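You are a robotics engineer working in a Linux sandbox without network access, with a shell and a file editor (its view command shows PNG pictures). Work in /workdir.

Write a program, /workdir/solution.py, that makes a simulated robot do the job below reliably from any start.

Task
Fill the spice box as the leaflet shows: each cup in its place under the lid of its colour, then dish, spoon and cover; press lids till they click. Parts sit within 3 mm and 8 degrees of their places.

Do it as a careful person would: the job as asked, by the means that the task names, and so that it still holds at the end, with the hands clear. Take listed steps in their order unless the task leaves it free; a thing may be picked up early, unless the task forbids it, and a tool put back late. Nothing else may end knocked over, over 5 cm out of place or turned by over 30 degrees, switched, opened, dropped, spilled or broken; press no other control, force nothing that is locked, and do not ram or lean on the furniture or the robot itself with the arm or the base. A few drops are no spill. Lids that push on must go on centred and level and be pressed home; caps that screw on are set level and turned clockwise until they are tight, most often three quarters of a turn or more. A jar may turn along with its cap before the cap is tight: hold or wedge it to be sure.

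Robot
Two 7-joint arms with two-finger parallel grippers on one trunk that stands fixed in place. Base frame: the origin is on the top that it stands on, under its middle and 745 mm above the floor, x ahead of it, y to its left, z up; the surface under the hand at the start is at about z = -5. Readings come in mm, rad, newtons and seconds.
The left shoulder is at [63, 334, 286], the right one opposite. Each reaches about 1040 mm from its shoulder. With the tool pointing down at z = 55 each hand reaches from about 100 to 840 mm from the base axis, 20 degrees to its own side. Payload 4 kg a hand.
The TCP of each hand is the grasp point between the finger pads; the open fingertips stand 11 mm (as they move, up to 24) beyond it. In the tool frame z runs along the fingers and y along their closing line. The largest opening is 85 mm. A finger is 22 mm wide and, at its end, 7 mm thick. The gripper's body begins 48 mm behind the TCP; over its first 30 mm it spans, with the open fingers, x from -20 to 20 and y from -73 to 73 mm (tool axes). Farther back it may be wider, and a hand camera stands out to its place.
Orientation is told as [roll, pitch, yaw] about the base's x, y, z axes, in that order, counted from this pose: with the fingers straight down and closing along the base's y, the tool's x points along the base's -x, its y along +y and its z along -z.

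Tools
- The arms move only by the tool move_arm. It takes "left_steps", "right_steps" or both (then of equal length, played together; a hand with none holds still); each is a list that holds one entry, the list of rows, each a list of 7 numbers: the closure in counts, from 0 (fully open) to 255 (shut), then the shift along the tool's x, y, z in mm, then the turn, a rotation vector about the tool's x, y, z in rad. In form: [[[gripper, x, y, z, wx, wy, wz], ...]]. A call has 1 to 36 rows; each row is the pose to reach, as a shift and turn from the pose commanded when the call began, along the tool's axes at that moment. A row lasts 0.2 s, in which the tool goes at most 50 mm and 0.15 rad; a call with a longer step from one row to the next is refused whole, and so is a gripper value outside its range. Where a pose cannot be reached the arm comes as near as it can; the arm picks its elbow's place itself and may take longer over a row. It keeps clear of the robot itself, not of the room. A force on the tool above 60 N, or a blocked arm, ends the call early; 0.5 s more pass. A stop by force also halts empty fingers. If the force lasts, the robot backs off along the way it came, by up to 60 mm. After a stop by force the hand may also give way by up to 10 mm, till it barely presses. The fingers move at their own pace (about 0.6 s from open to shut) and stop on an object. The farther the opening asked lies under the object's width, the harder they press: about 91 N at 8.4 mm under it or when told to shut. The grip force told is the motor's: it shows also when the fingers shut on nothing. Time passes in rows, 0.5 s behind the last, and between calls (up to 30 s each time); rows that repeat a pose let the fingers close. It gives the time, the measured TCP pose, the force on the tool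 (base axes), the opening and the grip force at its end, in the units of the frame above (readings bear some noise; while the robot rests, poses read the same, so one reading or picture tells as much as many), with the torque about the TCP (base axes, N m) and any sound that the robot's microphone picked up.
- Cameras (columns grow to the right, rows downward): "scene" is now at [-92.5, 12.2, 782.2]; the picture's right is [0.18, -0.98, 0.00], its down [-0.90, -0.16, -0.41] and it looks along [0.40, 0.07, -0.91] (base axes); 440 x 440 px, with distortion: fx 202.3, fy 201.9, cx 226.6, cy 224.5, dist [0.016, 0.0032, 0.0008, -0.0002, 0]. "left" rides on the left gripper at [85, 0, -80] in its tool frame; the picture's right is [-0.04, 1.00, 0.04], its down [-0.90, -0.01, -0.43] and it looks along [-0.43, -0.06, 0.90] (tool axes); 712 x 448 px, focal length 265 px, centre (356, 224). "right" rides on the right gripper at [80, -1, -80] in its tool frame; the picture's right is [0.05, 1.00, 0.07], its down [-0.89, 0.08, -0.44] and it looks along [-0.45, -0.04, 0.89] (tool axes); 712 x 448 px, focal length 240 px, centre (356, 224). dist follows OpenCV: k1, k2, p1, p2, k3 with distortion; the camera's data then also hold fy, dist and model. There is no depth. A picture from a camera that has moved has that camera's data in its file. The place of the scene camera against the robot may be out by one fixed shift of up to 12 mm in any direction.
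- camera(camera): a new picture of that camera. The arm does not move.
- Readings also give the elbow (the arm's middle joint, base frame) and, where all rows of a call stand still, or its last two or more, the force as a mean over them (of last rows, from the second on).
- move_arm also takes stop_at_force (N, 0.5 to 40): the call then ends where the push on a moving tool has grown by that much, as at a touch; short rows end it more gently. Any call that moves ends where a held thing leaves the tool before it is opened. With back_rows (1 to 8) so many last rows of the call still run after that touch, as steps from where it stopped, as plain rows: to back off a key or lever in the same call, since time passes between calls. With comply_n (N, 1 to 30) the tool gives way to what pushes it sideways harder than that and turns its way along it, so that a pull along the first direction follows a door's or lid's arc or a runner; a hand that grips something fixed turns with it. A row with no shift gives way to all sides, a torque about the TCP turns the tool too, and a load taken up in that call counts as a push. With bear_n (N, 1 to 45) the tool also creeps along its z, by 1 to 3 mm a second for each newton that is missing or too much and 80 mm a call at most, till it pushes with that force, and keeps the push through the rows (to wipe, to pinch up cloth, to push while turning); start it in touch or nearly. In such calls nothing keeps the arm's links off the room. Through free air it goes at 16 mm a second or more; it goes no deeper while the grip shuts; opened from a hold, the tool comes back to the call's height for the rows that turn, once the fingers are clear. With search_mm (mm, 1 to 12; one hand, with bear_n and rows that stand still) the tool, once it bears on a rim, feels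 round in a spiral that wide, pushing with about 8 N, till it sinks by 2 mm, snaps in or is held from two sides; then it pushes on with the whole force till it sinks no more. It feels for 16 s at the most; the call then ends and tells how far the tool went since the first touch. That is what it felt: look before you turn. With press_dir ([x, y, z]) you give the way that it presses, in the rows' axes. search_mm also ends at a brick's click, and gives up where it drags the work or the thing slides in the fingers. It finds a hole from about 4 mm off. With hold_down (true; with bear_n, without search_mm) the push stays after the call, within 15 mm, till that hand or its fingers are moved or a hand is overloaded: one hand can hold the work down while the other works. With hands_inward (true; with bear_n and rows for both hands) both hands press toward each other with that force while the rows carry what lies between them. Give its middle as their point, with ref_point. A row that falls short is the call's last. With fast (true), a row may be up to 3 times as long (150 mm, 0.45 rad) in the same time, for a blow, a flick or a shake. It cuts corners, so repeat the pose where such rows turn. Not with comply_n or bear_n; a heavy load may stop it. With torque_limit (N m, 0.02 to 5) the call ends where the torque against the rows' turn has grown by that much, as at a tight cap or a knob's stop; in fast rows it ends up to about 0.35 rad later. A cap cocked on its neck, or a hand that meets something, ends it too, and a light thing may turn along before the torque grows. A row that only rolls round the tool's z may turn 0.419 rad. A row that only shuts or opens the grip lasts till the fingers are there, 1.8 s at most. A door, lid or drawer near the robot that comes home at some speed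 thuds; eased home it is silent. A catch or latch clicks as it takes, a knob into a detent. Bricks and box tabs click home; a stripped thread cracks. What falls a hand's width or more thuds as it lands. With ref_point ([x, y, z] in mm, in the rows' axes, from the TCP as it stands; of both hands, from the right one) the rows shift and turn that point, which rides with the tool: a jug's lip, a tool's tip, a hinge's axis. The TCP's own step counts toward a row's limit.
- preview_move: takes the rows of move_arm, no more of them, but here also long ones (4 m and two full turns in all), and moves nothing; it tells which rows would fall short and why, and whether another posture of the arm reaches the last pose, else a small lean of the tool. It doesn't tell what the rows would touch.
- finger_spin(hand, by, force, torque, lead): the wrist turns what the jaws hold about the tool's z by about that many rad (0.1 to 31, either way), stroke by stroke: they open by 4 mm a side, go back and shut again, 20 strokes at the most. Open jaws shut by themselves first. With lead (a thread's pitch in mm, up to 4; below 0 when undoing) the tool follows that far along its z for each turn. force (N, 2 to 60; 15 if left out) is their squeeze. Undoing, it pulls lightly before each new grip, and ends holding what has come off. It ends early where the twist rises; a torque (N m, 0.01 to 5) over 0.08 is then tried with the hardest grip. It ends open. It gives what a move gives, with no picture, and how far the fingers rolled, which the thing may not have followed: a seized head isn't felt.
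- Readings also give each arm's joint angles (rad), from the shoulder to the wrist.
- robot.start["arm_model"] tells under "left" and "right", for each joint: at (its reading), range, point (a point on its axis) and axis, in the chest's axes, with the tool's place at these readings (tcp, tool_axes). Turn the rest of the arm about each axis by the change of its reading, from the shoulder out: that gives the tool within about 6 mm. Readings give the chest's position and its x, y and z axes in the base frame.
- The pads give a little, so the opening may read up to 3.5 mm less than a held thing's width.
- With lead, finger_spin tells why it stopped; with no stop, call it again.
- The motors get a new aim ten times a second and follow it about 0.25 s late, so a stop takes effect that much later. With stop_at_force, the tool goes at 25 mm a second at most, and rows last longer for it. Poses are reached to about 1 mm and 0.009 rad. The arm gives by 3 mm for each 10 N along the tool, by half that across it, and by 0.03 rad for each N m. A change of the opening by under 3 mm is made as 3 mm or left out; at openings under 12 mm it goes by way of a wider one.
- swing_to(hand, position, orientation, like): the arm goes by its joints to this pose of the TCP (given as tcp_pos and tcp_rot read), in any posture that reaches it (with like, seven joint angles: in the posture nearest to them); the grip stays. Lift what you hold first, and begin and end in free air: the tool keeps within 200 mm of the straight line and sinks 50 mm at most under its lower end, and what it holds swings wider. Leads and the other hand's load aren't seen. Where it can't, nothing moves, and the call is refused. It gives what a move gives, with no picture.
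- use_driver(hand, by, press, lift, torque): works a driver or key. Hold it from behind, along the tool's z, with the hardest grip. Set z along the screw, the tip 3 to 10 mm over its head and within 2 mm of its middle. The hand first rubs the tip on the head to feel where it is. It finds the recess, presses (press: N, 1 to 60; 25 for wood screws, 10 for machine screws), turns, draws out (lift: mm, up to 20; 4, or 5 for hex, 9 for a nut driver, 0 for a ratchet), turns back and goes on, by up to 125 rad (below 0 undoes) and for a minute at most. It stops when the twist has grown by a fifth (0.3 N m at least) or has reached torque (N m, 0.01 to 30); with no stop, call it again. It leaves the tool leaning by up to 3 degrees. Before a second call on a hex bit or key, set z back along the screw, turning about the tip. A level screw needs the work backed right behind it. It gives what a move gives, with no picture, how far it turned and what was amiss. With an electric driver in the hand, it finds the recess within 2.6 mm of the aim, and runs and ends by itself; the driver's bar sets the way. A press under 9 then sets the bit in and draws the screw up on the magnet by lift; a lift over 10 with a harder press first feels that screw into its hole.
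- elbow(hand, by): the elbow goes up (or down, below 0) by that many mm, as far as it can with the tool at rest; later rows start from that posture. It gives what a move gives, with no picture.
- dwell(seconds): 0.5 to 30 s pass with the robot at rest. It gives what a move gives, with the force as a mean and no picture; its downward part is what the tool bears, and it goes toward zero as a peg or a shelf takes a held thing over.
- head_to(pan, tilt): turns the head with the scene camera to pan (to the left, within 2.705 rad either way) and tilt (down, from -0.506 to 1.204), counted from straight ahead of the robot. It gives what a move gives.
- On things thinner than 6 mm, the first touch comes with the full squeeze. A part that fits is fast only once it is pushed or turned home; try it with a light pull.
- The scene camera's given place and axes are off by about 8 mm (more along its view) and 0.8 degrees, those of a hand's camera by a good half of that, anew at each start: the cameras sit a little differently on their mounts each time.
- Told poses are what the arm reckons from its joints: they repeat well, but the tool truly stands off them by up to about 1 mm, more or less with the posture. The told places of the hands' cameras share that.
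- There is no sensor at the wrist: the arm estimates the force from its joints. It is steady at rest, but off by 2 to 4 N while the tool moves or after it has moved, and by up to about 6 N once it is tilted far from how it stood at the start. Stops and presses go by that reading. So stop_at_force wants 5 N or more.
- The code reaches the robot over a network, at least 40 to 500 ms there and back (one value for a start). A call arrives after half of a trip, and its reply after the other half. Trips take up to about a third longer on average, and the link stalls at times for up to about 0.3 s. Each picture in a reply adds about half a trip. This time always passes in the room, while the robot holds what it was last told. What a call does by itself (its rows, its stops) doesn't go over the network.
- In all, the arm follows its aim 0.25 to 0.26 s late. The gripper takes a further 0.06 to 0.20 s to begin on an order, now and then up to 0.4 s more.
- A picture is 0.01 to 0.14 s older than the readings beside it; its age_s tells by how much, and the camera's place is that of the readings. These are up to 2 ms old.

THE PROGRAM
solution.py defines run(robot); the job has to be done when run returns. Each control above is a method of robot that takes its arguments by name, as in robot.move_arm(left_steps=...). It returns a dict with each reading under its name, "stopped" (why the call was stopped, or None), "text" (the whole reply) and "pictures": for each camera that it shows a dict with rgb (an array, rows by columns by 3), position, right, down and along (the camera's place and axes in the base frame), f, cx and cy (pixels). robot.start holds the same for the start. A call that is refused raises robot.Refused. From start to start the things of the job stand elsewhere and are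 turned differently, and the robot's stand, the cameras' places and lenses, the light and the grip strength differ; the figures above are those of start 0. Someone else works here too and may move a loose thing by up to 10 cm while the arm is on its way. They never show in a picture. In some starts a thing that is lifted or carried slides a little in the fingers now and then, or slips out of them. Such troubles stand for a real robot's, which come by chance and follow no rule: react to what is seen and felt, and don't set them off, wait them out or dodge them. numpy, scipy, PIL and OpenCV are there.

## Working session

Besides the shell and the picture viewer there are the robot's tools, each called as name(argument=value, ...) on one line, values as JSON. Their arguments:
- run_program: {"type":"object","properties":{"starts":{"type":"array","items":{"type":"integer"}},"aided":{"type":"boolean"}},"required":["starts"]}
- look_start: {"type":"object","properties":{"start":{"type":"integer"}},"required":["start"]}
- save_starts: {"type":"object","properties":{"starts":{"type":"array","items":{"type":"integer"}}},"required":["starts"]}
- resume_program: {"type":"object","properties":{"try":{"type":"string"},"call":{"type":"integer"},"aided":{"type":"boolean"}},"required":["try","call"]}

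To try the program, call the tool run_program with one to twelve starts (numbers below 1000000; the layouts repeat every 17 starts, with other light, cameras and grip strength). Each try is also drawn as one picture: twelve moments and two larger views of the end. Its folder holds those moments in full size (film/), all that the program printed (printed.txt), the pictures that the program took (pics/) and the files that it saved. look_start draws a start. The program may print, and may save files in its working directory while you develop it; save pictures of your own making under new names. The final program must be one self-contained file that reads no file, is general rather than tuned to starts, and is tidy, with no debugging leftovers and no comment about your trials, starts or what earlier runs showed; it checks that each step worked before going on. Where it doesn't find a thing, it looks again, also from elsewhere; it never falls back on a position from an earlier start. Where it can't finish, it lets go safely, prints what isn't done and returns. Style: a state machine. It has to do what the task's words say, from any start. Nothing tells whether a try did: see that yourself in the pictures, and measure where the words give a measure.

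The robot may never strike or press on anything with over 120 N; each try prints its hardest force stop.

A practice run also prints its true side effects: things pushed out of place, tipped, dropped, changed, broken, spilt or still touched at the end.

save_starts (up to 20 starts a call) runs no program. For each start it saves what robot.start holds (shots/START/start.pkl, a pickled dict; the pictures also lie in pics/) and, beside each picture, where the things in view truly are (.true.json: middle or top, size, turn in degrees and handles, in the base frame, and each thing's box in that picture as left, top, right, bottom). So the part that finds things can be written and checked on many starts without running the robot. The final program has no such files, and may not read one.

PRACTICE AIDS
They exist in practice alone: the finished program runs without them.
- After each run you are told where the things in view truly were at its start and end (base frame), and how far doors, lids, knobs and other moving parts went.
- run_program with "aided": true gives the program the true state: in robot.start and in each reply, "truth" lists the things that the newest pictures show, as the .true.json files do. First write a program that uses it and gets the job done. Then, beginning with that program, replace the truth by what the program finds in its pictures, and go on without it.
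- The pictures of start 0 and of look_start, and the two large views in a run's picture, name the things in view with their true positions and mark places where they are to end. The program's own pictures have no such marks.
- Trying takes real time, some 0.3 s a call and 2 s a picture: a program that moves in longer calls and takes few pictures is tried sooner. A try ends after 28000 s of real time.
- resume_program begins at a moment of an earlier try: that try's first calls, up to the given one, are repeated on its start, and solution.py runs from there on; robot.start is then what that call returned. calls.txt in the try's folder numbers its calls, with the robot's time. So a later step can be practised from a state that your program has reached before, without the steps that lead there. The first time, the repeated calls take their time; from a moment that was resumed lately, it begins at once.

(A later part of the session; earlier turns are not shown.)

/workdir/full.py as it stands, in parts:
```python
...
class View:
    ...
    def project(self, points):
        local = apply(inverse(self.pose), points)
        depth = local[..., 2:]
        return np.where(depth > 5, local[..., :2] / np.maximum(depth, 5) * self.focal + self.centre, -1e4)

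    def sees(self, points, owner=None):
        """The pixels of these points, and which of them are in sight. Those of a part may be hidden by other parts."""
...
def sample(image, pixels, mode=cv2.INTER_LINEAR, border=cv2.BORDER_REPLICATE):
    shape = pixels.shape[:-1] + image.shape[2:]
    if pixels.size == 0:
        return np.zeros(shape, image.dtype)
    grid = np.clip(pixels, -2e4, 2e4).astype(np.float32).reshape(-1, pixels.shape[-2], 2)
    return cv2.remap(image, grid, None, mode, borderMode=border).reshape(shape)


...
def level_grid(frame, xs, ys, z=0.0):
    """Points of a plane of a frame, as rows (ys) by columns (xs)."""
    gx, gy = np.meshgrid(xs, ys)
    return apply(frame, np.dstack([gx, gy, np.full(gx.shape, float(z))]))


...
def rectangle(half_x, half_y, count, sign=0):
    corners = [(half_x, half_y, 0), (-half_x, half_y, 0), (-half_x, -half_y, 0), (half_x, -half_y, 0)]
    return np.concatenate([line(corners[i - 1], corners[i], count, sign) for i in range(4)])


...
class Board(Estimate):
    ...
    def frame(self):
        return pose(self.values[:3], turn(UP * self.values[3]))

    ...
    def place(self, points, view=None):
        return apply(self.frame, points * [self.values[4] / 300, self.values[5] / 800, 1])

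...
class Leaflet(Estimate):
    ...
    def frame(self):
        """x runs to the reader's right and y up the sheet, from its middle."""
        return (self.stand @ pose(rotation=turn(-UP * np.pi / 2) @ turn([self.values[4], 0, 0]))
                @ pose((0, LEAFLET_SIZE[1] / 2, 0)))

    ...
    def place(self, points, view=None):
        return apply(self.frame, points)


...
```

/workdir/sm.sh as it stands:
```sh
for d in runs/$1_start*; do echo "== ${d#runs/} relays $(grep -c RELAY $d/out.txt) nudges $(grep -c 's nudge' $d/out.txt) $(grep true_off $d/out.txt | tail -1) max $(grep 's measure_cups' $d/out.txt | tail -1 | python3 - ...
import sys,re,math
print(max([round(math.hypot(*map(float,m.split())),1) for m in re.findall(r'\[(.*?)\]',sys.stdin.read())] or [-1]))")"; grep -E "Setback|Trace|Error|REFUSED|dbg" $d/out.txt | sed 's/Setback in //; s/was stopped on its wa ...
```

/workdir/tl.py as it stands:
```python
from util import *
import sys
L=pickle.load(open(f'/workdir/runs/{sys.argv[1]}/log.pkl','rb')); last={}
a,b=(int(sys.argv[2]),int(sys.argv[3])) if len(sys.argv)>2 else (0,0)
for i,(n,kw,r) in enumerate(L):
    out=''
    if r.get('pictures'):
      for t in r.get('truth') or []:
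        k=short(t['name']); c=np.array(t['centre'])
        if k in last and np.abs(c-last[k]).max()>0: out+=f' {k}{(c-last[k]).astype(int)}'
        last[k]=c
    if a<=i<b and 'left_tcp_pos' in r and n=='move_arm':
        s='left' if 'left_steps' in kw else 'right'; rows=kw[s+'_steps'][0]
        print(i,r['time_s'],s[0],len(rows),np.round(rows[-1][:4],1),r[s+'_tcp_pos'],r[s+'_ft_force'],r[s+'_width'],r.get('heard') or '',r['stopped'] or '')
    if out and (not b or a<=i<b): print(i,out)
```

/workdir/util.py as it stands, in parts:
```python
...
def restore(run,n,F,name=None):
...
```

run_program(starts=[0,2,4,5,7,9,10,11,12,13,14,16], aided=true)

```text
start 0: the program ran to its end; ended at 649 s after 355 calls; force stops 0; side effects: none; picture: runs/022_start0/film.png
truly, at the start (base frame, mm): spice tin middle [398.0, 21.0, 35.0], turned -91.0 degrees; yellow turmeric cup middle [165.0, 290.0, 11.0], turned -86.0 degrees; red chilli cup middle [426.0, 461.0, 17.0], turned 118.0 degrees; green coriander cup middle [117.0, 193.0, 11.0], turned -115.0 degrees; white ginger cup middle [498.0, 371.0, 18.0], turned -107.0 degrees; blue mustard cup middle [255.0, 152.0, 18.0], turned -2.0 degrees; orange cumin cup middle [368.0, 372.0, 18.0], turned -27.0 degrees; black pepper cup middle [253.0, 405.0, 18.0], turned 49.0 degrees; inner dish middle [423.0, 242.0, 11.0], turned -28.0 degrees; brass spice spoon middle [266.0, 64.0, 8.0], turned -93.0 degrees; yellow cup lid middle [311.0, -324.0, 12.0], turned 177.0 degrees; red cup lid middle [554.0, -286.0, 4.0], turned 50.0 degrees; green cup lid middle [175.0, -98.0, 9.0], turned 85.0 degrees; white cup lid middle [100.0, -203.0, 4.0], turned 148.0 degrees; blue cup lid middle [199.0, -292.0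, 12.0], turned -107.0 degrees; orange cup lid middle [379.0, -283.0, 12.0], turned -77.0 degrees
truly, at the end (base frame, mm): spice tin middle [398.0, 20.0, 35.0], turned -91.0 degrees; yellow turmeric cup middle [399.0, 20.0, 22.0], turned -154.0 degrees; red chilli cup middle [423.0, -22.0, 22.0], turned -29.0 degrees; white ginger cup middle [420.0, 63.0, 22.0], turned 140.0 degrees; blue mustard cup middle [373.0, 60.0, 22.0], turned -15.0 degrees; orange cumin cup middle [350.0, 16.0, 22.0], turned -40.0 degrees; black pepper cup middle [375.0, -24.0, 22.0], turned -1.0 degrees; inner dish middle [423.0, 242.0, 11.0], turned -28.0 degrees; brass spice spoon middle [266.0, 64.0, 8.0], turned -93.0 degrees; yellow cup lid middle [399.0, 20.0, 43.0], turned -150.0 degrees; red cup lid middle [423.0, -22.0, 43.0], turned 51.0 degrees; green cup lid middle [445.0, 22.0, 43.0], turned 73.0 degrees; white cup lid middle [420.0, 63.0, 43.0], turned 83.0 degrees; blue cup lid middle [373.0, 60.0, 43.0], turned -60.0 degrees; orange cup lid middle [350.0, 16.0, 43.0], turned -35.0 degrees; black cup lid middle [375.0, -24.0, 43.0], turned 19.0 degrees
])), 1)) for p in b.cup_tops()))
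                               ~~~~~~~~^^^^^^^^^^^^^^^^^^^^^^^^^^^^^^^^^^^^^^^^^^^^^^^^^^^^^^^^^^^^^^^^^^^^^^^^^^^^^^^^^^^^^^^^^^^^^^^^^^^^^^^^^^^^^^^^^^^^^^^^^^^^^^^^^^^^^^^^^^^^^^^^^
  File "solution.py", line 2282, in <genexpr>
    if t0: print('# true_off', ' '.join(str(round(float(np.linalg.norm((np.array(_true(p)['centre']) - t0['centre'] - b.slot(p.colour) + b.tin.centre)[:2])), 1)) for p in b.cup_tops()))
                                                                                 ~~~~~~~~^^^^^^^^^^
TypeError: 'NoneType' object is not subscriptable

start 2: the program ran to its end; ended at 704 s after 332 calls; force stops 0; side effects: none; picture: runs/022_start2/film.png
truly, at the start (base frame, mm): spice tin middle [351.0, -11.0, 37.0], turned -89.0 degrees; yellow turmeric cup middle [11.0, 182.0, 11.0], turned -143.0 degrees; red chilli cup middle [351.0, 394.0, 19.0], turned -18.0 degrees; green coriander cup middle [254.0, 256.0, 19.0], turned -119.0 degrees; white ginger cup middle [217.0, 71.0, 19.0], turned 43.0 degrees; blue mustard cup middle [305.0, 316.0, 19.0], turned -179.0 degrees; orange cumin cup middle [475.0, 337.0, 19.0], turned 13.0 degrees; black pepper cup middle [255.0, 137.0, 19.0], turned -144.0 degrees; inner dish middle [394.0, 172.0, 11.0], turned 79.0 degrees; brass spice spoon middle [221.0, -4.0, 7.0], turned 80.0 degrees; yellow cup lid middle [200.0, -247.0, 12.0], turned -177.0 degrees; red cup lid middle [553.0, -325.0, 4.0], turned -138.0 degrees; green cup lid middle [224.0, -370.0, 12.0], turned 86.0 degrees; white cup lid middle [333.0, -354.0, 12.0], turned 128.0 degrees; blue cup lid middle [242.0, -103.0, 12.0], turned 42.0 degrees; orange cup lid middle [114.0, -139.0, 4.0], turned 152.0 degrees
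truly, at the end (base frame, mm): spice tin middle [350.0, -11.0, 37.0], turned -89.0 degrees; yellow turmeric cup middle [350.0, -11.0, 23.0], turned 113.0 degrees; red chilli cup middle [380.0, -54.0, 23.0], turned -82.0 degrees; green coriander cup middle [402.0, -4.0, 23.0], turned -165.0 degrees; white ginger cup middle [371.0, 37.0, 23.0], turned 29.0 degrees; blue mustard cup middle [320.0, 32.0, 23.0], turned 119.0 degrees; orange cumin cup middle [298.0, -15.0, 23.0], turned 14.0 degrees; black pepper cup middle [328.0, -59.0, 23.0], turned -151.0 degrees; inner dish middle [394.0, 172.0, 11.0], turned 79.0 degrees; brass spice spoon middle [221.0, -4.0, 7.0], turned 80.0 degrees; yellow cup lid middle [350.0, -11.0, 45.0], turned -149.0 degrees; red cup lid middle [380.0, -54.0, 45.0], turned -121.0 degrees; green cup lid middle [402.0, -4.0, 45.0], turned 117.0 degrees; white cup lid middle [371.0, 37.0, 45.0], turned -178.0 degrees; blue cup lid middle [320.0, 32.0, 45.0], turned -30.0 degrees; orange cup lid middle [298.0, -15.0, 45.0], turned 165.0 degrees
])), 1)) for p in b.cup_tops()))
                               ~~~~~~~~^^^^^^^^^^^^^^^^^^^^^^^^^^^^^^^^^^^^^^^^^^^^^^^^^^^^^^^^^^^^^^^^^^^^^^^^^^^^^^^^^^^^^^^^^^^^^^^^^^^^^^^^^^^^^^^^^^^^^^^^^^^^^^^^^^^^^^^^^^^^^^^^^
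  File "solution.py", line 2282, in <genexpr>
    if t0: print('# true_off', ' '.join(str(round(float(np.linalg.norm((np.array(_true(p)['centre']) - t0['centre'] - b.slot(p.colour) + b.tin.centre)[:2])), 1)) for p in b.cup_tops()))
                                                                                 ~~~~~~~~^^^^^^^^^^
TypeError: 'NoneType' object is not subscriptable

start 4: the program ran to its end; ended at 802 s after 366 calls; force stops 0; side effects: none; picture: runs/022_start4/film.png
truly, at the start (base frame, mm): spice tin middle [370.0, -83.0, 31.0], turned -86.0 degrees; yellow turmeric cup middle [132.0, 107.0, 6.0], turned 123.0 degrees; red chilli cup middle [365.0, 334.0, 11.0], turned -106.0 degrees; green coriander cup middle [230.0, 182.0, 14.0], turned -67.0 degrees; white ginger cup middle [274.0, 328.0, 11.0], turned -164.0 degrees; blue mustard cup middle [133.0, -251.0, 6.0], turned 170.0 degrees; orange cumin cup middle [141.0, 189.0, 9.0], turned -77.0 degrees; black pepper cup middle [449.0, 333.0, 12.0], turned -44.0 degrees; inner dish middle [363.0, 87.0, 6.0], turned 50.0 degrees; brass spice spoon middle [238.0, -63.0, 3.0], turned -62.0 degrees; yellow cup lid middle [328.0, -504.0, 4.0], turned -172.0 degrees; red cup lid middle [500.0, -515.0, 0.0], turned 163.0 degrees; green cup lid middle [242.0, -168.0, 7.0], turned -160.0 degrees; white cup lid middle [235.0, -265.0, 7.0], turned 56.0 degrees; blue cup lid middle [217.0, -465.0, 7.0], turned 80.0 degrees; orange cup lid middle [381.0, -401.0, 7.0], turned 81.0 degrees
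truly, at the end (base frame, mm): spice tin middle [370.0, -83.0, 31.0], turned -86.0 degrees; yellow turmeric cup middle [369.0, -82.0, 18.0], turned 59.0 degrees; red chilli cup middle [402.0, -121.0, 18.0], turned -172.0 degrees; green coriander cup middle [417.0, -74.0, 18.0], turned -117.0 degrees; white ginger cup middle [386.0, -36.0, 18.0], turned -163.0 degrees; blue mustard cup middle [338.0, -46.0, 18.0], turned 79.0 degrees; orange cumin cup middle [321.0, -92.0, 18.0], turned 108.0 degrees; black pepper cup middle [354.0, -131.0, 18.0], turned -63.0 degrees; inner dish middle [363.0, 87.0, 6.0], turned 50.0 degrees; brass spice spoon middle [238.0, -63.0, 3.0], turned -62.0 degrees; yellow cup lid middle [369.0, -82.0, 39.0], turned -52.0 degrees; red cup lid middle [402.0, -121.0, 39.0], turned -75.0 degrees; green cup lid middle [417.0, -74.0, 39.0], turned -175.0 degrees; white cup lid middle [386.0, -36.0, 39.0], turned 47.0 degrees; blue cup lid middle [338.0, -46.0, 39.0], turned 120.0 degrees; orange cup lid middle [321.0, -92.0, 39.0], turned 122.0 degrees
])), 1)) for p in b.cup_tops()))
                               ~~~~~~~~^^^^^^^^^^^^^^^^^^^^^^^^^^^^^^^^^^^^^^^^^^^^^^^^^^^^^^^^^^^^^^^^^^^^^^^^^^^^^^^^^^^^^^^^^^^^^^^^^^^^^^^^^^^^^^^^^^^^^^^^^^^^^^^^^^^^^^^^^^^^^^^^^
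  File "solution.py", line 2282, in <genexpr>
    if t0: print('# true_off', ' '.join(str(round(float(np.linalg.norm((np.array(_true(p)['centre']) - t0['centre'] - b.slot(p.colour) + b.tin.centre)[:2])), 1)) for p in b.cup_tops()))
                                                                                 ~~~~~~~~^^^^^^^^^^
TypeError: 'NoneType' object is not subscriptable

start 5: the program ran to its end; ended at 797 s after 360 calls; force stops 0; side effects: none; picture: runs/022_start5/film.png
truly, at the start (base frame, mm): spice tin middle [389.0, -46.0, 38.0], turned -90.0 degrees; yellow turmeric cup middle [404.0, 285.0, 18.0], turned -70.0 degrees; red chilli cup middle [198.0, 324.0, 18.0], turned -159.0 degrees; green coriander cup middle [130.0, 34.0, 11.0], turned -2.0 degrees; white ginger cup middle [388.0, 364.0, 18.0], turned 69.0 degrees; blue mustard cup middle [267.0, 336.0, 18.0], turned 33.0 degrees; orange cumin cup middle [117.0, 209.0, 11.0], turned -78.0 degrees; black pepper cup middle [262.0, -80.0, 18.0], turned 75.0 degrees; inner dish middle [354.0, 143.0, 9.0], turned -42.0 degrees; brass spice spoon middle [125.0, -223.0, -2.0], turned -18.0 degrees; yellow cup lid middle [361.0, -424.0, 11.0], turned 128.0 degrees; red cup lid middle [653.0, -437.0, 3.0], turned 144.0 degrees; green cup lid middle [259.0, -149.0, 11.0], turned 104.0 degrees; white cup lid middle [183.0, -398.0, 3.0], turned 120.0 degrees; blue cup lid middle [267.0, -241.0, 11.0], turned -130.0 degrees; orange cup lid middle [450.0, -404.0, 11.0], turned -153.0 degrees
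truly, at the end (base frame, mm): spice tin middle [391.0, -44.0, 38.0], turned -92.0 degrees; yellow turmeric cup middle [392.0, -44.0, 23.0], turned -112.0 degrees; red chilli cup middle [431.0, -83.0, 23.0], turned -58.0 degrees; green coriander cup middle [446.0, -30.0, 23.0], turned 48.0 degrees; white ginger cup middle [406.0, 10.0, 23.0], turned -11.0 degrees; blue mustard cup middle [351.0, -7.0, 23.0], turned 9.0 degrees; orange cumin cup middle [336.0, -59.0, 23.0], turned -46.0 degrees; black pepper cup middle [379.0, -99.0, 23.0], turned 122.0 degrees; inner dish middle [354.0, 143.0, 9.0], turned -42.0 degrees; brass spice spoon middle [125.0, -223.0, -2.0], turned -18.0 degrees; yellow cup lid middle [392.0, -44.0, 47.0], turned -163.0 degrees; red cup lid middle [431.0, -83.0, 47.0], turned 161.0 degrees; green cup lid middle [446.0, -30.0, 47.0], turned 90.0 degrees; white cup lid middle [406.0, 10.0, 47.0], turned 150.0 degrees; blue cup lid middle [351.0, -7.0, 47.0], turned -100.0 degrees; orange cup lid middle [336.0, -59.0, 47.0], turned -94.0 degrees
])), 1)) for p in b.cup_tops()))
                               ~~~~~~~~^^^^^^^^^^^^^^^^^^^^^^^^^^^^^^^^^^^^^^^^^^^^^^^^^^^^^^^^^^^^^^^^^^^^^^^^^^^^^^^^^^^^^^^^^^^^^^^^^^^^^^^^^^^^^^^^^^^^^^^^^^^^^^^^^^^^^^^^^^^^^^^^^
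  File "solution.py", line 2282, in <genexpr>
    if t0: print('# true_off', ' '.join(str(round(float(np.linalg.norm((np.array(_true(p)['centre']) - t0['centre'] - b.slot(p.colour) + b.tin.centre)[:2])), 1)) for p in b.cup_tops()))
                                                                                 ~~~~~~~~^^^^^^^^^^
TypeError: 'NoneType' object is not subscriptable

start 7: the program ran to its end; ended at 731 s after 382 calls; force stops 0; side effects: none; picture: runs/022_start7/film.png
truly, at the start (base frame, mm): spice tin middle [376.0, -73.0, 41.0], turned 80.0 degrees; yellow turmeric cup middle [356.0, 320.0, 22.0], turned -32.0 degrees; red chilli cup middle [296.0, 234.0, 22.0], turned 98.0 degrees; green coriander cup middle [145.0, 40.0, 14.0], turned -4.0 degrees; white ginger cup middle [229.0, 11.0, 22.0], turned 11.0 degrees; blue mustard cup middle [218.0, 279.0, 22.0], turned -149.0 degrees; orange cumin cup middle [137.0, 173.0, 14.0], turned -81.0 degrees; black pepper cup middle [513.0, 357.0, 14.0], turned -108.0 degrees; inner dish middle [366.0, 121.0, 12.0], turned 50.0 degrees; brass spice spoon middle [239.0, -79.0, 9.0], turned 89.0 degrees; yellow cup lid middle [339.0, -498.0, 12.0], turned -104.0 degrees; red cup lid middle [566.0, -388.0, 7.0], turned 118.0 degrees; green cup lid middle [229.0, -421.0, 14.0], turned -28.0 degrees; white cup lid middle [236.0, -223.0, 14.0], turned -81.0 degrees; blue cup lid middle [376.0, -436.0, 14.0], turned 108.0 degrees; orange cup lid middle [105.0, -220.0, 7.0], turned 152.0 degrees
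truly, at the end (base frame, mm): spice tin middle [378.0, -73.0, 41.0], turned 80.0 degrees; yellow turmeric cup middle [377.0, -74.0, 26.0], turned -82.0 degrees; red chilli cup middle [415.0, -116.0, 26.0], turned 79.0 degrees; green coriander cup middle [434.0, -64.0, 26.0], turned -43.0 degrees; white ginger cup middle [396.0, -21.0, 26.0], turned -5.0 degrees; blue mustard cup middle [343.0, -30.0, 26.0], turned 91.0 degrees; orange cumin cup middle [323.0, -84.0, 26.0], turned -108.0 degrees; black pepper cup middle [360.0, -126.0, 26.0], turned -52.0 degrees; inner dish middle [366.0, 121.0, 12.0], turned 50.0 degrees; brass spice spoon middle [239.0, -79.0, 9.0], turned 89.0 degrees; yellow cup lid middle [377.0, -74.0, 50.0], turned 19.0 degrees; red cup lid middle [415.0, -116.0, 50.0], turned 107.0 degrees; green cup lid middle [434.0, -64.0, 50.0], turned 87.0 degrees; white cup lid middle [396.0, -21.0, 50.0], turned -83.0 degrees; blue cup lid middle [343.0, -30.0, 50.0], turned 114.0 degrees; orange cup lid middle [323.0, -84.0, 50.0], turned 179.0 degrees
])), 1)) for p in b.cup_tops()))
                               ~~~~~~~~^^^^^^^^^^^^^^^^^^^^^^^^^^^^^^^^^^^^^^^^^^^^^^^^^^^^^^^^^^^^^^^^^^^^^^^^^^^^^^^^^^^^^^^^^^^^^^^^^^^^^^^^^^^^^^^^^^^^^^^^^^^^^^^^^^^^^^^^^^^^^^^^^
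  File "solution.py", line 2282, in <genexpr>
    if t0: print('# true_off', ' '.join(str(round(float(np.linalg.norm((np.array(_true(p)['centre']) - t0['centre'] - b.slot(p.colour) + b.tin.centre)[:2])), 1)) for p in b.cup_tops()))
                                                                                 ~~~~~~~~^^^^^^^^^^
TypeError: 'NoneType' object is not subscriptable

start 9: the program ran to its end; ended at 804 s after 409 calls; force stops 0; side effects: none; picture: runs/022_start9/film.png
truly, at the start (base frame, mm): spice tin middle [380.0, -48.0, 32.0], turned -107.0 degrees; yellow turmeric cup middle [275.0, 264.0, 15.0], turned -166.0 degrees; red chilli cup middle [484.0, 367.0, 12.0], turned -35.0 degrees; green coriander cup middle [190.0, 230.0, 12.0], turned 6.0 degrees; white ginger cup middle [368.0, 385.0, 11.0], turned -31.0 degrees; blue mustard cup middle [280.0, 342.0, 15.0], turned -125.0 degrees; orange cumin cup middle [378.0, 286.0, 15.0], turned 40.0 degrees; black pepper cup middle [243.0, 63.0, 15.0], turned -19.0 degrees; inner dish middle [406.0, 152.0, 7.0], turned -171.0 degrees; brass spice spoon middle [238.0, 6.0, 4.0], turned 159.0 degrees; yellow cup lid middle [269.0, -468.0, 1.0], turned 108.0 degrees; red cup lid middle [229.0, -104.0, 8.0], turned -92.0 degrees; green cup lid middle [360.0, -368.0, 8.0], turned -92.0 degrees; white cup lid middle [150.0, -400.0, 8.0], turned 119.0 degrees; blue cup lid middle [421.0, -399.0, 8.0], turned 15.0 degrees; orange cup lid middle [205.0, -197.0, 8.0], turned -64.0 degrees
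truly, at the end (base frame, mm): spice tin middle [380.0, -48.0, 32.0], turned -107.0 degrees; yellow turmeric cup middle [379.0, -48.0, 19.0], turned 171.0 degrees; red chilli cup middle [407.0, -89.0, 19.0], turned -45.0 degrees; green coriander cup middle [431.0, -43.0, 19.0], turned -57.0 degrees; white ginger cup middle [402.0, -3.0, 19.0], turned -174.0 degrees; blue mustard cup middle [353.0, -5.0, 19.0], turned 111.0 degrees; orange cumin cup middle [330.0, -51.0, 19.0], turned -8.0 degrees; black pepper cup middle [357.0, -92.0, 19.0], turned -26.0 degrees; inner dish middle [418.0, 116.0, 7.0], turned -171.0 degrees; brass spice spoon middle [238.0, 6.0, 4.0], turned 159.0 degrees; yellow cup lid middle [379.0, -48.0, 40.0], turned 170.0 degrees; red cup lid middle [407.0, -89.0, 40.0], turned -44.0 degrees; green cup lid middle [431.0, -43.0, 40.0], turned -66.0 degrees; white cup lid middle [402.0, -3.0, 40.0], turned 163.0 degrees; blue cup lid middle [353.0, -5.0, 40.0], turned 21.0 degrees; orange cup lid middle [330.0, -51.0, 40.0], turned -12.0 degrees
])), 1)) for p in b.cup_tops()))
                               ~~~~~~~~^^^^^^^^^^^^^^^^^^^^^^^^^^^^^^^^^^^^^^^^^^^^^^^^^^^^^^^^^^^^^^^^^^^^^^^^^^^^^^^^^^^^^^^^^^^^^^^^^^^^^^^^^^^^^^^^^^^^^^^^^^^^^^^^^^^^^^^^^^^^^^^^^
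  File "solution.py", line 2282, in <genexpr>
    if t0: print('# true_off', ' '.join(str(round(float(np.linalg.norm((np.array(_true(p)['centre']) - t0['centre'] - b.slot(p.colour) + b.tin.centre)[:2])), 1)) for p in b.cup_tops()))
                                                                                 ~~~~~~~~^^^^^^^^^^
TypeError: 'NoneType' object is not subscriptable

start 10: the program ran to its end; ended at 680 s after 342 calls; force stops 0; side effects: none; picture: runs/022_start10/film.png
truly, at the start (base frame, mm): spice tin middle [388.0, -10.0, 40.0], turned -99.0 degrees; yellow turmeric cup middle [190.0, 353.0, 21.0], turned -154.0 degrees; red chilli cup middle [257.0, 143.0, 21.0], turned -157.0 degrees; green coriander cup middle [61.0, 86.0, 13.0], turned -3.0 degrees; white ginger cup middle [369.0, 408.0, 13.0], turned 37.0 degrees; blue mustard cup middle [219.0, 55.0, 21.0], turned -168.0 degrees; orange cumin cup middle [364.0, 312.0, 21.0], turned -47.0 degrees; black pepper cup middle [467.0, 353.0, 21.0], turned 35.0 degrees; inner dish middle [397.0, 173.0, 12.0], turned -2.0 degrees; brass spice spoon middle [261.0, -41.0, 8.0], turned -77.0 degrees; yellow cup lid middle [335.0, -387.0, 13.0], turned 32.0 degrees; red cup lid middle [603.0, -362.0, 5.0], turned -55.0 degrees; green cup lid middle [237.0, -120.0, 13.0], turned 51.0 degrees; white cup lid middle [106.0, -217.0, 5.0], turned 31.0 degrees; blue cup lid middle [424.0, -432.0, 12.0], turned -135.0 degrees; orange cup lid middle [272.0, -187.0, 13.0], turned -154.0 degrees
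truly, at the end (base frame, mm): spice tin middle [389.0, -10.0, 40.0], turned -99.0 degrees; yellow turmeric cup middle [388.0, -10.0, 25.0], turned -177.0 degrees; red chilli cup middle [427.0, -48.0, 25.0], turned -92.0 degrees; green coriander cup middle [441.0, 2.0, 25.0], turned -120.0 degrees; white ginger cup middle [405.0, 43.0, 25.0], turned -72.0 degrees; blue mustard cup middle [351.0, 31.0, 25.0], turned -159.0 degrees; orange cumin cup middle [335.0, -24.0, 25.0], turned -40.0 degrees; black pepper cup middle [374.0, -63.0, 25.0], turned 65.0 degrees; inner dish middle [397.0, 173.0, 12.0], turned -2.0 degrees; brass spice spoon middle [261.0, -41.0, 8.0], turned -77.0 degrees; yellow cup lid middle [388.0, -10.0, 48.0], turned 92.0 degrees; red cup lid middle [427.0, -48.0, 48.0], turned 54.0 degrees; green cup lid middle [441.0, 2.0, 48.0], turned 41.0 degrees; white cup lid middle [405.0, 43.0, 48.0], turned -45.0 degrees; blue cup lid middle [351.0, 31.0, 48.0], turned -63.0 degrees; orange cup lid middle [335.0, -24.0, 48.0], turned -104.0 degrees
])), 1)) for p in b.cup_tops()))
                               ~~~~~~~~^^^^^^^^^^^^^^^^^^^^^^^^^^^^^^^^^^^^^^^^^^^^^^^^^^^^^^^^^^^^^^^^^^^^^^^^^^^^^^^^^^^^^^^^^^^^^^^^^^^^^^^^^^^^^^^^^^^^^^^^^^^^^^^^^^^^^^^^^^^^^^^^^
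  File "solution.py", line 2282, in <genexpr>
    if t0: print('# true_off', ' '.join(str(round(float(np.linalg.norm((np.array(_true(p)['centre']) - t0['centre'] - b.slot(p.colour) + b.tin.centre)[:2])), 1)) for p in b.cup_tops()))
                                                                                 ~~~~~~~~^^^^^^^^^^
TypeError: 'NoneType' object is not subscriptable

start 11: the program ran to its end; ended at 974 s after 459 calls; force stops 0; side effects: none; picture: runs/022_start11/film.png
truly, at the start (base frame, mm): spice tin middle [394.0, 73.0, 35.0], turned -74.0 degrees; yellow turmeric cup middle [330.0, 432.0, 18.0], turned 101.0 degrees; red chilli cup middle [250.0, 246.0, 18.0], turned -16.0 degrees; green coriander cup middle [137.0, 237.0, 11.0], turned -83.0 degrees; white ginger cup middle [250.0, 150.0, 18.0], turned 25.0 degrees; blue mustard cup middle [475.0, 415.0, 18.0], turned -96.0 degrees; black pepper cup middle [504.0, 497.0, 15.0], turned 122.0 degrees; inner dish middle [394.0, 275.0, 11.0], turned -157.0 degrees; brass spice spoon middle [251.0, 67.0, 7.0], turned 83.0 degrees; yellow cup lid middle [228.0, -84.0, 12.0], turned 52.0 degrees; red cup lid middle [523.0, -241.0, 5.0], turned -162.0 degrees; green cup lid middle [279.0, -260.0, 12.0], turned -171.0 degrees; white cup lid middle [104.0, -124.0, 5.0], turned -170.0 degrees; blue cup lid middle [356.0, -356.0, 10.0], turned -37.0 degrees; orange cup lid middle [136.0, -51.0, 5.0], turned 162.0 degrees; black cup lid middle [239.0, -162.0, 12.0], turned -121.0 degrees
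truly, at the end (base frame, mm): spice tin middle [394.0, 74.0, 35.0], turned -75.0 degrees; spice tin cover middle [394.0, 74.0, 74.0], turned 170.0 degrees; red tray middle [288.0, -663.0, 5.0], turned -96.0 degrees; yellow towel middle [-5.0, -590.0, 16.0], its own corners [[13.0, -700.0, -4.0], [65.0, -647.0, 10.0], [-55.0, -462.0, -4.0], [21.0, -666.0, 38.0]], 18% lying open
The spice box is filled and closed.

start 12: the program ran to its end; ended at 703 s after 346 calls; force stops 0; side effects: none; picture: runs/022_start12/film.png
truly, at the start (base frame, mm): spice tin middle [371.0, -69.0, 33.0], turned -101.0 degrees; yellow turmeric cup middle [243.0, 62.0, 15.0], turned -112.0 degrees; red chilli cup middle [521.0, 323.0, 15.0], turned -102.0 degrees; green coriander cup middle [240.0, 313.0, 15.0], turned 120.0 degrees; white ginger cup middle [346.0, 390.0, 8.0], turned 48.0 degrees; blue mustard cup middle [254.0, 202.0, 15.0], turned 102.0 degrees; orange cumin cup middle [160.0, 201.0, 8.0], turned 4.0 degrees; black pepper cup middle [426.0, 352.0, 15.0], turned -11.0 degrees; inner dish middle [403.0, 155.0, 7.0], turned -63.0 degrees; brass spice spoon middle [248.0, -17.0, 4.0], turned 95.0 degrees; yellow cup lid middle [234.0, -191.0, 8.0], turned 90.0 degrees; red cup lid middle [593.0, -371.0, 1.0], turned -54.0 degrees; green cup lid middle [246.0, -125.0, 8.0], turned -39.0 degrees; white cup lid middle [283.0, -351.0, 8.0], turned -134.0 degrees; blue cup lid middle [314.0, -470.0, 7.0], turned -127.0 degrees; orange cup lid middle [198.0, -399.0, 8.0], turned -39.0 degrees
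truly, at the end (base frame, mm): spice tin middle [371.0, -69.0, 33.0], turned -101.0 degrees; yellow turmeric cup middle [373.0, -69.0, 19.0], turned -128.0 degrees; red chilli cup middle [399.0, -111.0, 19.0], turned -153.0 degrees; green coriander cup middle [421.0, -65.0, 19.0], turned 67.0 degrees; white ginger cup middle [393.0, -24.0, 19.0], turned -53.0 degrees; blue mustard cup middle [344.0, -26.0, 19.0], turned -20.0 degrees; orange cumin cup middle [321.0, -73.0, 19.0], turned -36.0 degrees; black pepper cup middle [348.0, -113.0, 19.0], turned 44.0 degrees; inner dish middle [403.0, 155.0, 7.0], turned -63.0 degrees; brass spice spoon middle [248.0, -17.0, 4.0], turned 95.0 degrees; yellow cup lid middle [373.0, -69.0, 40.0], turned 107.0 degrees; red cup lid middle [399.0, -111.0, 40.0], turned -78.0 degrees; green cup lid middle [421.0, -65.0, 40.0], turned -87.0 degrees; white cup lid middle [393.0, -24.0, 40.0], turned -78.0 degrees; blue cup lid middle [344.0, -26.0, 40.0], turned -60.0 degrees; orange cup lid middle [321.0, -73.0, 40.0], turned 65.0 degrees
])), 1)) for p in b.cup_tops()))
                               ~~~~~~~~^^^^^^^^^^^^^^^^^^^^^^^^^^^^^^^^^^^^^^^^^^^^^^^^^^^^^^^^^^^^^^^^^^^^^^^^^^^^^^^^^^^^^^^^^^^^^^^^^^^^^^^^^^^^^^^^^^^^^^^^^^^^^^^^^^^^^^^^^^^^^^^^^
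  File "solution.py", line 2282, in <genexpr>
    if t0: print('# true_off', ' '.join(str(round(float(np.linalg.norm((np.array(_true(p)['centre']) - t0['centre'] - b.slot(p.colour) + b.tin.centre)[:2])), 1)) for p in b.cup_tops()))
                                                                                 ~~~~~~~~^^^^^^^^^^
TypeError: 'NoneType' object is not subscriptable

start 13: the program ran to its end; ended at 703 s after 361 calls; force stops 0; side effects: none; picture: runs/022_start13/film.png
truly, at the start (base frame, mm): spice tin middle [392.0, -47.0, 38.0], turned -89.0 degrees; yellow turmeric cup middle [202.0, 382.0, 11.0], turned -21.0 degrees; red chilli cup middle [320.0, 378.0, 15.0], turned -124.0 degrees; green coriander cup middle [186.0, 147.0, 16.0], turned 139.0 degrees; white ginger cup middle [333.0, 307.0, 19.0], turned -76.0 degrees; blue mustard cup middle [237.0, 35.0, 19.0], turned -178.0 degrees; orange cumin cup middle [183.0, 261.0, 16.0], turned 98.0 degrees; black pepper cup middle [475.0, 373.0, 18.0], turned -85.0 degrees; inner dish middle [376.0, 152.0, 10.0], turned -145.0 degrees; brass spice spoon middle [245.0, -46.0, 7.0], turned -104.0 degrees; yellow cup lid middle [380.0, -485.0, 4.0], turned 24.0 degrees; red cup lid middle [593.0, -278.0, 4.0], turned 178.0 degrees; green cup lid middle [143.0, -173.0, 4.0], turned -17.0 degrees; white cup lid middle [226.0, -378.0, 10.0], turned 57.0 degrees; blue cup lid middle [266.0, -178.0, 12.0], turned -13.0 degrees; orange cup lid middle [343.0, -392.0, 12.0], turned 68.0 degrees
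truly, at the end (base frame, mm): spice tin middle [392.0, -47.0, 38.0], turned -89.0 degrees; yellow turmeric cup middle [392.0, -47.0, 23.0], turned -71.0 degrees; red chilli cup middle [427.0, -88.0, 23.0], turned 143.0 degrees; green coriander cup middle [445.0, -37.0, 23.0], turned 135.0 degrees; white ginger cup middle [410.0, 3.0, 23.0], turned -109.0 degrees; blue mustard cup middle [357.0, -4.0, 23.0], turned 148.0 degrees; orange cumin cup middle [338.0, -55.0, 23.0], turned 36.0 degrees; black pepper cup middle [372.0, -98.0, 23.0], turned -121.0 degrees; inner dish middle [376.0, 152.0, 10.0], turned -145.0 degrees; brass spice spoon middle [245.0, -46.0, 7.0], turned -104.0 degrees; yellow cup lid middle [392.0, -47.0, 46.0], turned 92.0 degrees; red cup lid middle [427.0, -88.0, 46.0], turned -103.0 degrees; green cup lid middle [445.0, -37.0, 46.0], turned -19.0 degrees; white cup lid middle [410.0, 3.0, 46.0], turned -31.0 degrees; blue cup lid middle [357.0, -4.0, 46.0], turned 8.0 degrees; orange cup lid middle [338.0, -55.0, 46.0], turned 110.0 degrees
])), 1)) for p in b.cup_tops()))
                               ~~~~~~~~^^^^^^^^^^^^^^^^^^^^^^^^^^^^^^^^^^^^^^^^^^^^^^^^^^^^^^^^^^^^^^^^^^^^^^^^^^^^^^^^^^^^^^^^^^^^^^^^^^^^^^^^^^^^^^^^^^^^^^^^^^^^^^^^^^^^^^^^^^^^^^^^^
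  File "solution.py", line 2282, in <genexpr>
    if t0: print('# true_off', ' '.join(str(round(float(np.linalg.norm((np.array(_true(p)['centre']) - t0['centre'] - b.slot(p.colour) + b.tin.centre)[:2])), 1)) for p in b.cup_tops()))
                                                                                 ~~~~~~~~^^^^^^^^^^
TypeError: 'NoneType' object is not subscriptable

start 14: the program ran to its end; ended at 846 s after 422 calls; force stops 0; side effects: none; picture: runs/022_start14/film.png
truly, at the start (base frame, mm): spice tin middle [366.0, -289.0, 40.0], turned -91.0 degrees; yellow turmeric cup middle [88.0, -96.0, 14.0], turned -74.0 degrees; red chilli cup middle [214.0, -38.0, 21.0], turned -107.0 degrees; green coriander cup middle [135.0, 53.0, 19.0], turned -40.0 degrees; white ginger cup middle [344.0, 44.0, 21.0], turned 176.0 degrees; blue mustard cup middle [206.0, -217.0, 21.0], turned -35.0 degrees; orange cumin cup middle [278.0, 101.0, 21.0], turned -84.0 degrees; black pepper cup middle [410.0, 71.0, 21.0], turned 44.0 degrees; inner dish middle [349.0, -95.0, 12.0], turned 49.0 degrees; brass spice spoon middle [206.0, -295.0, 9.0], turned 155.0 degrees; yellow cup lid middle [441.0, -679.0, 14.0], turned 166.0 degrees; red cup lid middle [314.0, -669.0, 14.0], turned -159.0 degrees; green cup lid middle [208.0, -496.0, 14.0], turned 44.0 degrees; white cup lid middle [215.0, -369.0, 14.0], turned 82.0 degrees; blue cup lid middle [218.0, -611.0, 14.0], turned 140.0 degrees; orange cup lid middle [368.0, -701.0, 14.0], turned 138.0 degrees
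truly, at the end (base frame, mm): spice tin middle [366.0, -292.0, 40.0], turned -90.0 degrees; inner dish middle [367.0, -291.0, 69.0], turned 20.0 degrees; brass spice spoon middle [342.0, -309.0, 70.0], turned -144.0 degrees; spice tin cover middle [366.0, -292.0, 83.0], turned 47.0 degrees
The spice box is filled and closed.

start 16: the program ran to its end; ended at 578 s after 333 calls; force stops 0; side effects: none; picture: runs/022_start16/film.png
truly, at the start (base frame, mm): spice tin middle [462.0, 220.0, 37.0], turned -44.0 degrees; yellow turmeric cup middle [330.0, 529.0, 10.0], turned 114.0 degrees; red chilli cup middle [619.0, 521.0, 18.0], turned 160.0 degrees; green coriander cup middle [700.0, 531.0, 18.0], turned -41.0 degrees; white ginger cup middle [488.0, 513.0, 18.0], turned -78.0 degrees; blue mustard cup middle [398.0, 403.0, 18.0], turned -39.0 degrees; orange cumin cup middle [441.0, 676.0, 10.0], turned 137.0 degrees; black pepper cup middle [802.0, 421.0, 15.0], turned 145.0 degrees; inner dish middle [577.0, 383.0, 9.0], turned 85.0 degrees; brass spice spoon middle [346.0, 339.0, 6.0], turned 33.0 degrees; yellow cup lid middle [236.0, 227.0, 11.0], turned 129.0 degrees; red cup lid middle [424.0, -95.0, 3.0], turned -70.0 degrees; green cup lid middle [103.0, 75.0, 11.0], turned 83.0 degrees; white cup lid middle [283.0, 278.0, 11.0], turned 71.0 degrees; blue cup lid middle [114.0, -42.0, 3.0], turned 151.0 degrees; orange cup lid middle [165.0, 50.0, 11.0], turned -45.0 degrees
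truly, at the end (base frame, mm): spice tin middle [463.0, 219.0, 37.0], turned -43.0 degrees; yellow turmeric cup middle [465.0, 220.0, 22.0], turned 69.0 degrees; red chilli cup middle [461.0, 164.0, 22.0], turned -156.0 degrees; green coriander cup middle [508.0, 190.0, 22.0], turned -90.0 degrees; blue mustard cup middle [467.0, 274.0, 22.0], turned -92.0 degrees; orange cumin cup middle [417.0, 250.0, 22.0], turned 68.0 degrees; black pepper cup middle [416.0, 194.0, 22.0], turned 143.0 degrees; inner dish middle [577.0, 383.0, 9.0], turned 85.0 degrees; brass spice spoon middle [346.0, 339.0, 6.0], turned 33.0 degrees; yellow cup lid middle [465.0, 220.0, 45.0], turned 108.0 degrees; red cup lid middle [461.0, 164.0, 45.0], turned -83.0 degrees; green cup lid middle [508.0, 190.0, 45.0], turned 138.0 degrees; white cup lid middle [513.0, 245.0, 45.0], turned 56.0 degrees; blue cup lid middle [467.0, 274.0, 45.0], turned -138.0 degrees; orange cup lid middle [417.0, 250.0, 45.0], turned 8.0 degrees; black cup lid middle [416.0, 194.0, 45.0], turned 159.0 degrees
])), 1)) for p in b.cup_tops()))
                               ~~~~~~~~^^^^^^^^^^^^^^^^^^^^^^^^^^^^^^^^^^^^^^^^^^^^^^^^^^^^^^^^^^^^^^^^^^^^^^^^^^^^^^^^^^^^^^^^^^^^^^^^^^^^^^^^^^^^^^^^^^^^^^^^^^^^^^^^^^^^^^^^^^^^^^^^^
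  File "solution.py", line 2282, in <genexpr>
    if t0: print('# true_off', ' '.join(str(round(float(np.linalg.norm((np.array(_true(p)['centre']) - t0['centre'] - b.slot(p.colour) + b.tin.centre)[:2])), 1)) for p in b.cup_tops()))
                                                                                 ~~~~~~~~^^^^^^^^^^
TypeError: 'NoneType' object is not subscriptable
```

```bash
cd /workdir && sed -i 's/for p in b.cup_tops()))$/for p in b.cup_tops() if _true(p)))/' dev_log.py && tail -3 dev_log.py | cut -c150-; sh sm.sh 022; python - <<'EOF'
from util import *
import full as F
job,b,view,L=restore('022_start9',60,F)
i=[i for i in range(60) if L[i][2].get('pictures')]
best=max((view(k) for k in i[2:]),key=lambda v: v.sees(b.leaflet.place(F.rectangle(200,140,10)[:,:3]))[1].mean()-np.linalg.norm(v.eye-b.leaflet.frame[:3,3]-290*b.leaflet.frame[:3,2])/500)
g=F.level_grid(b.leaflet.frame,np.arange(-210,210,.4),np.arange(148,-148,-.4))
cv2.imwrite('tmp/a.png',F.sample(best.rgb,best.project(g),cv2.INTER_CUBIC)[...,::-1])
EOF
cat start0/pics/000_scene.json | head -c 600; ls start0/pics
```

```text
)[:2])), 1)) for p in b.cup_tops() if _true(p)))


== 022_start0 relays 2 nudges 0     if t0: print('# true_off', ' '.join(str(round(float(np.linalg.norm((np.array(_true(p)['centre']) - t0['centre'] - b.slot(p.colour) + b.tin.centre)[:2])), 1)) for p in b.cup_tops())) max 1.5
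      1 sight: the red cup has slid in the fingers
      1 sight: the black cup has slid in the fingers
      1 Traceback (most recent call last):
      1 TypeError: 'NoneType' object is not subscriptable
== 022_start10 relays 2 nudges 0     if t0: print('# true_off', ' '.join(str(round(float(np.linalg.norm((np.array(_true(p)['centre']) - t0['centre'] - b.slot(p.colour) + b.tin.centre)[:2])), 1)) for p in b.cup_tops())) max 1.9
      1 approach: the white lid is no longer where it was
      1 sight: the white lid has slid in the fingers
      1 Traceback (most recent call last):
      1 TypeError: 'NoneType' object is not subscriptable
== 022_start11 relays 2 nudges 1 # true_off 0.0 0.5 1.8 0.4 0.5 0.4 234.7 max 1.7
      1 approach: the yellow cup is no longer where it was
== 022_start12 relays 0 nudges 0     if t0: print('# true_off', ' '.join(str(round(float(np.linalg.norm((np.array(_true(p)['centre']) - t0['centre'] - b.slot(p.colour) + b.tin.centre)[:2])), 1)) for p in b.cup_tops())) max 1.6
      1 sight: the yellow lid has slid in the fingers
      1 Traceback (most recent call last):
      1 TypeError: 'NoneType' object is not subscriptable
== 022_start13 relays 3 nudges 0     if t0: print('# true_off', ' '.join(str(round(float(np.linalg.norm((np.array(_true(p)['centre']) - t0['centre'] - b.slot(p.colour) + b.tin.centre)[:2])), 1)) for p in b.cup_tops())) max 2.5
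      1 sight: the green lid has slid in the fingers
      1 carry: the left arm  13 (left hand): the held thing left the tool
      1 Traceback (most recent call last):
      1 TypeError: 'NoneType' object is not subscriptable
== 022_start14 relays 1 nudges 1 # true_off 1.0 1.5 0.8 1.9 1.2 1.5 30.0 max 1.5
      1 grasp: the fingers met something on their way to the spoon
== 022_start16 relays 1 nudges 0     if t0: print('# true_off', ' '.join(str(round(float(np.linalg.norm((np.array(_true(p)['centre']) - t0['centre'] - b.slot(p.colour) + b.tin.centre)[:2])), 1)) for p in b.cup_tops())) max 2.1
      1 Traceback (most recent call last):
      1 TypeError: 'NoneType' object is not subscriptable
== 022_start2 relays 0 nudges 0     if t0: print('# true_off', ' '.join(str(round(float(np.linalg.norm((np.array(_true(p)['centre']) - t0['centre'] - b.slot(p.colour) + b.tin.centre)[:2])), 1)) for p in b.cup_tops())) max 1.6
      1 approach: the orange cup is no longer where it was
      1 Traceback (most recent call last):
      1 TypeError: 'NoneType' object is not subscriptable
== 022_start4 relays 2 nudges 0     if t0: print('# true_off', ' '.join(str(round(float(np.linalg.norm((np.array(_true(p)['centre']) - t0['centre'] - b.slot(p.colour) + b.tin.centre)[:2])), 1)) for p in b.cup_tops())) max 1.7
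      1 set_down: the yellow cup met something 8 mm over its place
      1 sight: the orange cup has slid in the fingers
      1 sight: the yellow lid has slid in the fingers
      1 Traceback (most recent call last):
      1 TypeError: 'NoneType' object is not subscriptable
== 022_start5 relays 0 nudges 1     if t0: print('# true_off', ' '.join(str(round(float(np.linalg.norm((np.array(_true(p)['centre']) - t0['centre'] - b.slot(p.colour) + b.tin.centre)[:2])), 1)) for p in b.cup_tops())) max 2.2
      1 Traceback (most recent call last):
      1 TypeError: 'NoneType' object is not subscriptable
== 022_start7 relays 2 nudges 0     if t0: print('# true_off', ' '.join(str(round(float(np.linalg.norm((np.array(_true(p)['centre']) - t0['centre'] - b.slot(p.colour) + b.tin.centre)[:2])), 1)) for p in b.cup_tops())) max 1.6
      1 sight: the green lid has slid in the fingers
      1 sight: the black lid has slid in the fingers
      1 Traceback (most recent call last):
      1 TypeError: 'NoneType' object is not subscriptable
== 022_start9 relays 3 nudges 0     if t0: print('# true_off', ' '.join(str(round(float(np.linalg.norm((np.array(_true(p)['centre']) - t0['centre'] - b.slot(p.colour) + b.tin.centre)[:2])), 1)) for p in b.cup_tops())) max 1.6
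      1 carry: the left arm  15 (left hand): the held thing left the tool
      1 approach: the left arm finds no way to the white lid
      1 Traceback (most recent call last):
      1 TypeError: 'NoneType' object is not subscriptable
{"position": [-92.5, 12.2, 782.2], "right": [0.1773, -0.9842, 0.0], "down": [-0.8993, -0.162, -0.4062], "along": [0.3998, 0.072, -0.9138], "f": 202.3, "cx": 226.6, "cy": 224.5, "fy": 201.9, "dist": [0.016, 0.0032, 0.0008, -0.0002, 0], "model": "radial", "age_s": 0.118}000_left.json
000_left.png
000_right.json
000_right.png
000_scene.json
000_scene.png
```

View /workdir/tmp/a.png

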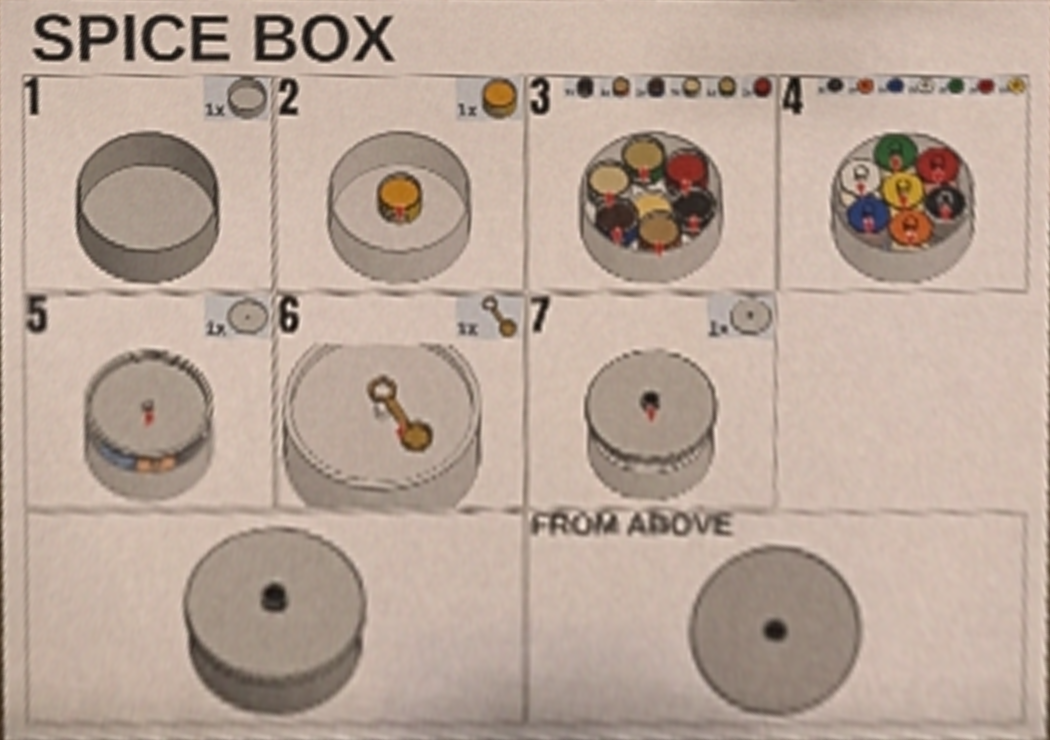

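```bash
cd /workdir && sed -i 's/grep true_off/grep "^# true_off"/' sm.sh; grep -A12 -m1 "choose spoon" runs/022_start14/out.txt | cut -c1-130; n=$(grep -m1 "choose spoon" runs/022_start14/out.txt | cut -d' ' -f1 | tr -d '#'); python tl.py 022_start14 $((n+3)) $((n+12)) | cut -c1-130; head -12 runs/022_start4/out.txt | cut -c1-130; grep -h -B1 "has slid" runs/022*/out.txt | grep hold | cut -c1-100
```

```text
#356 714s choose spoon left risk 0.0 w 8.3 drop 0 cost 6.4 
#356 728s approach err[-2.2  1.1 -3.1] tilt 1/0 sup 0.65
#362 734s grasp width 19.2 f 0.1
Setback in grasp: the fingers met something on their way to the spoon
#364 738s recover 
#367 738s choose 
#367 758s search s 1.034 n 18
#376 758s choose spoon left risk 0.0 w 8.3 drop 0 cost 8.2 
#376 778s approach err[ 0.3 -0.   2.6] tilt 3/0 sup 0.50
#383 786s grasp width 8.4 f 27.9
#389 790s sight hold [-0.  -0.7 -0.7] q 0.75 held err[ 0.4 -0.3  0.8] tilt 1/3 tin err[ 0.6 -0.1  0.6] tilt 0/0
#391 796s set_down dz [ 0.2 -1.   1.5] F [-0.4, -0.3, 6.1] snap
#394 800s inspect err[ 1.  -0.4  0.7] tilt 0/0 sup 0.00 off [ 0.3 -0.5  0. ]
361 728.0 l 28 [ 197.  -142.4  626.4  240. ] [207.0, -296.2, 90.6] [0.1, 0.7, 0.6] 19.2  
363 730.2 l 5 [197.   -1.2   0.3  45.4] [205.1, -295.5, 44.9] [-0.8, 1.8, 0.5] 19.2  
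364 733.6 l 14 [197.    0.6  -0.   24.7] [206.0, -295.4, 28.6] [-1.0, 1.3, 1.1] 19.2  stopped in row 13 (left hand): the force on 
366 736.0 l 2 [197.   0.   0.   0.] [206.0, -295.5, 28.6] [-1.0, 1.2, 1.3] 19.2  
367 738.5 l 9 [197.    0.2  -2.  -89.4] [205.8, -295.5, 118.0] [-0.1, 0.4, 0.5] 19.2  
#1 89s survey s 0.949 n 18
#45 89s choose yellow cup right risk 0.0 w 47.5 drop 0 cost 1.8 
#45 125s approach err[-0.6 -0.1  0.8] tilt 0/0 sup 0.77
#48 134s grasp width 46.8 f 51.8
#54 139s sight hold [ 0.1 -0.4  0. ] q 0.70 held err[-0.8  0.2  0.7] tilt 0/0 tin err[-0.9  0.1  0.9] tilt 0/0
#56 147s set_down dz [0.1 0.3 7.6] F [0.1, 1.2, 0.5] 
Setback in set_down: the yellow cup met something 8 mm over its place
#57 151s recover 
#59 151s rethink 
#61 154s sight hold [ 0.1 -0.6 -0.4] q 0.60 held err[0.2 0.4 1.4] tilt 1/0 tin err[-1.  0.  1.] tilt 0/0
#63 163s set_down dz [ 0.1 -0.3  1.4] F [0.9, 0.6, 1.1] 
#66 167s inspect err[-0.5  0.7  0.1] tilt 0/0 sup 0.00 off [-0.7 -0.5  0. ]
#89 189s sight hold [ 3.7  5.7 12.4] q 0.69 held err[-0.2 -0.3 -0.4] tilt 13/13 tin err[-0.4 -0.8  0
#177 349s sight hold [-0.2 -1.  -3.8] q 0.73 held err[-0.6 -0.8 -0.2] tilt 4/3 tin err[-0.1 -1.2  0.
#251 519s sight hold [ 1.   0.1 -5.3] q 0.59 held err[0.1 1.1 0.8] tilt 5/0 tin err[-1.   0.8 -0. ] 
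#183 410s sight hold [-0.1 -0.1 -3.9] q 0.57 held err[-0.2 -0.7  1. ] tilt 4/0 tin err[-0.4 -0.2  0.
#230 474s sight hold [ 1.   4.7 -0.3] q 0.67 held err[-0.1 -0.9  1.7] tilt 0/0 tin err[ 0.6 -0.7  1.
#175 422s sight hold [ 0.7 -1.8  5. ] q 0.69 held err[-0.4  0.2  0.1] tilt 5/7 tin err[-0.7 -0.3  0.
#219 521s sight hold [ 0.4  0.7 -3.6] q 0.60 held err[-1.2  0.3  0.1] tilt 4/1 tin err[-0.9 -0.3  0.
#222 455s sight hold [-0.  -0.5 -5.8] q 0.44 held err[-0.8  0.3  1.3] tilt 6/0 tin err[ 0.7 -0.5  0.
#340 660s sight hold [ 0.9  0.5 -3.9] q 0.83 held  tin err[-0.4  0.1  0.1] tilt 0/0
```

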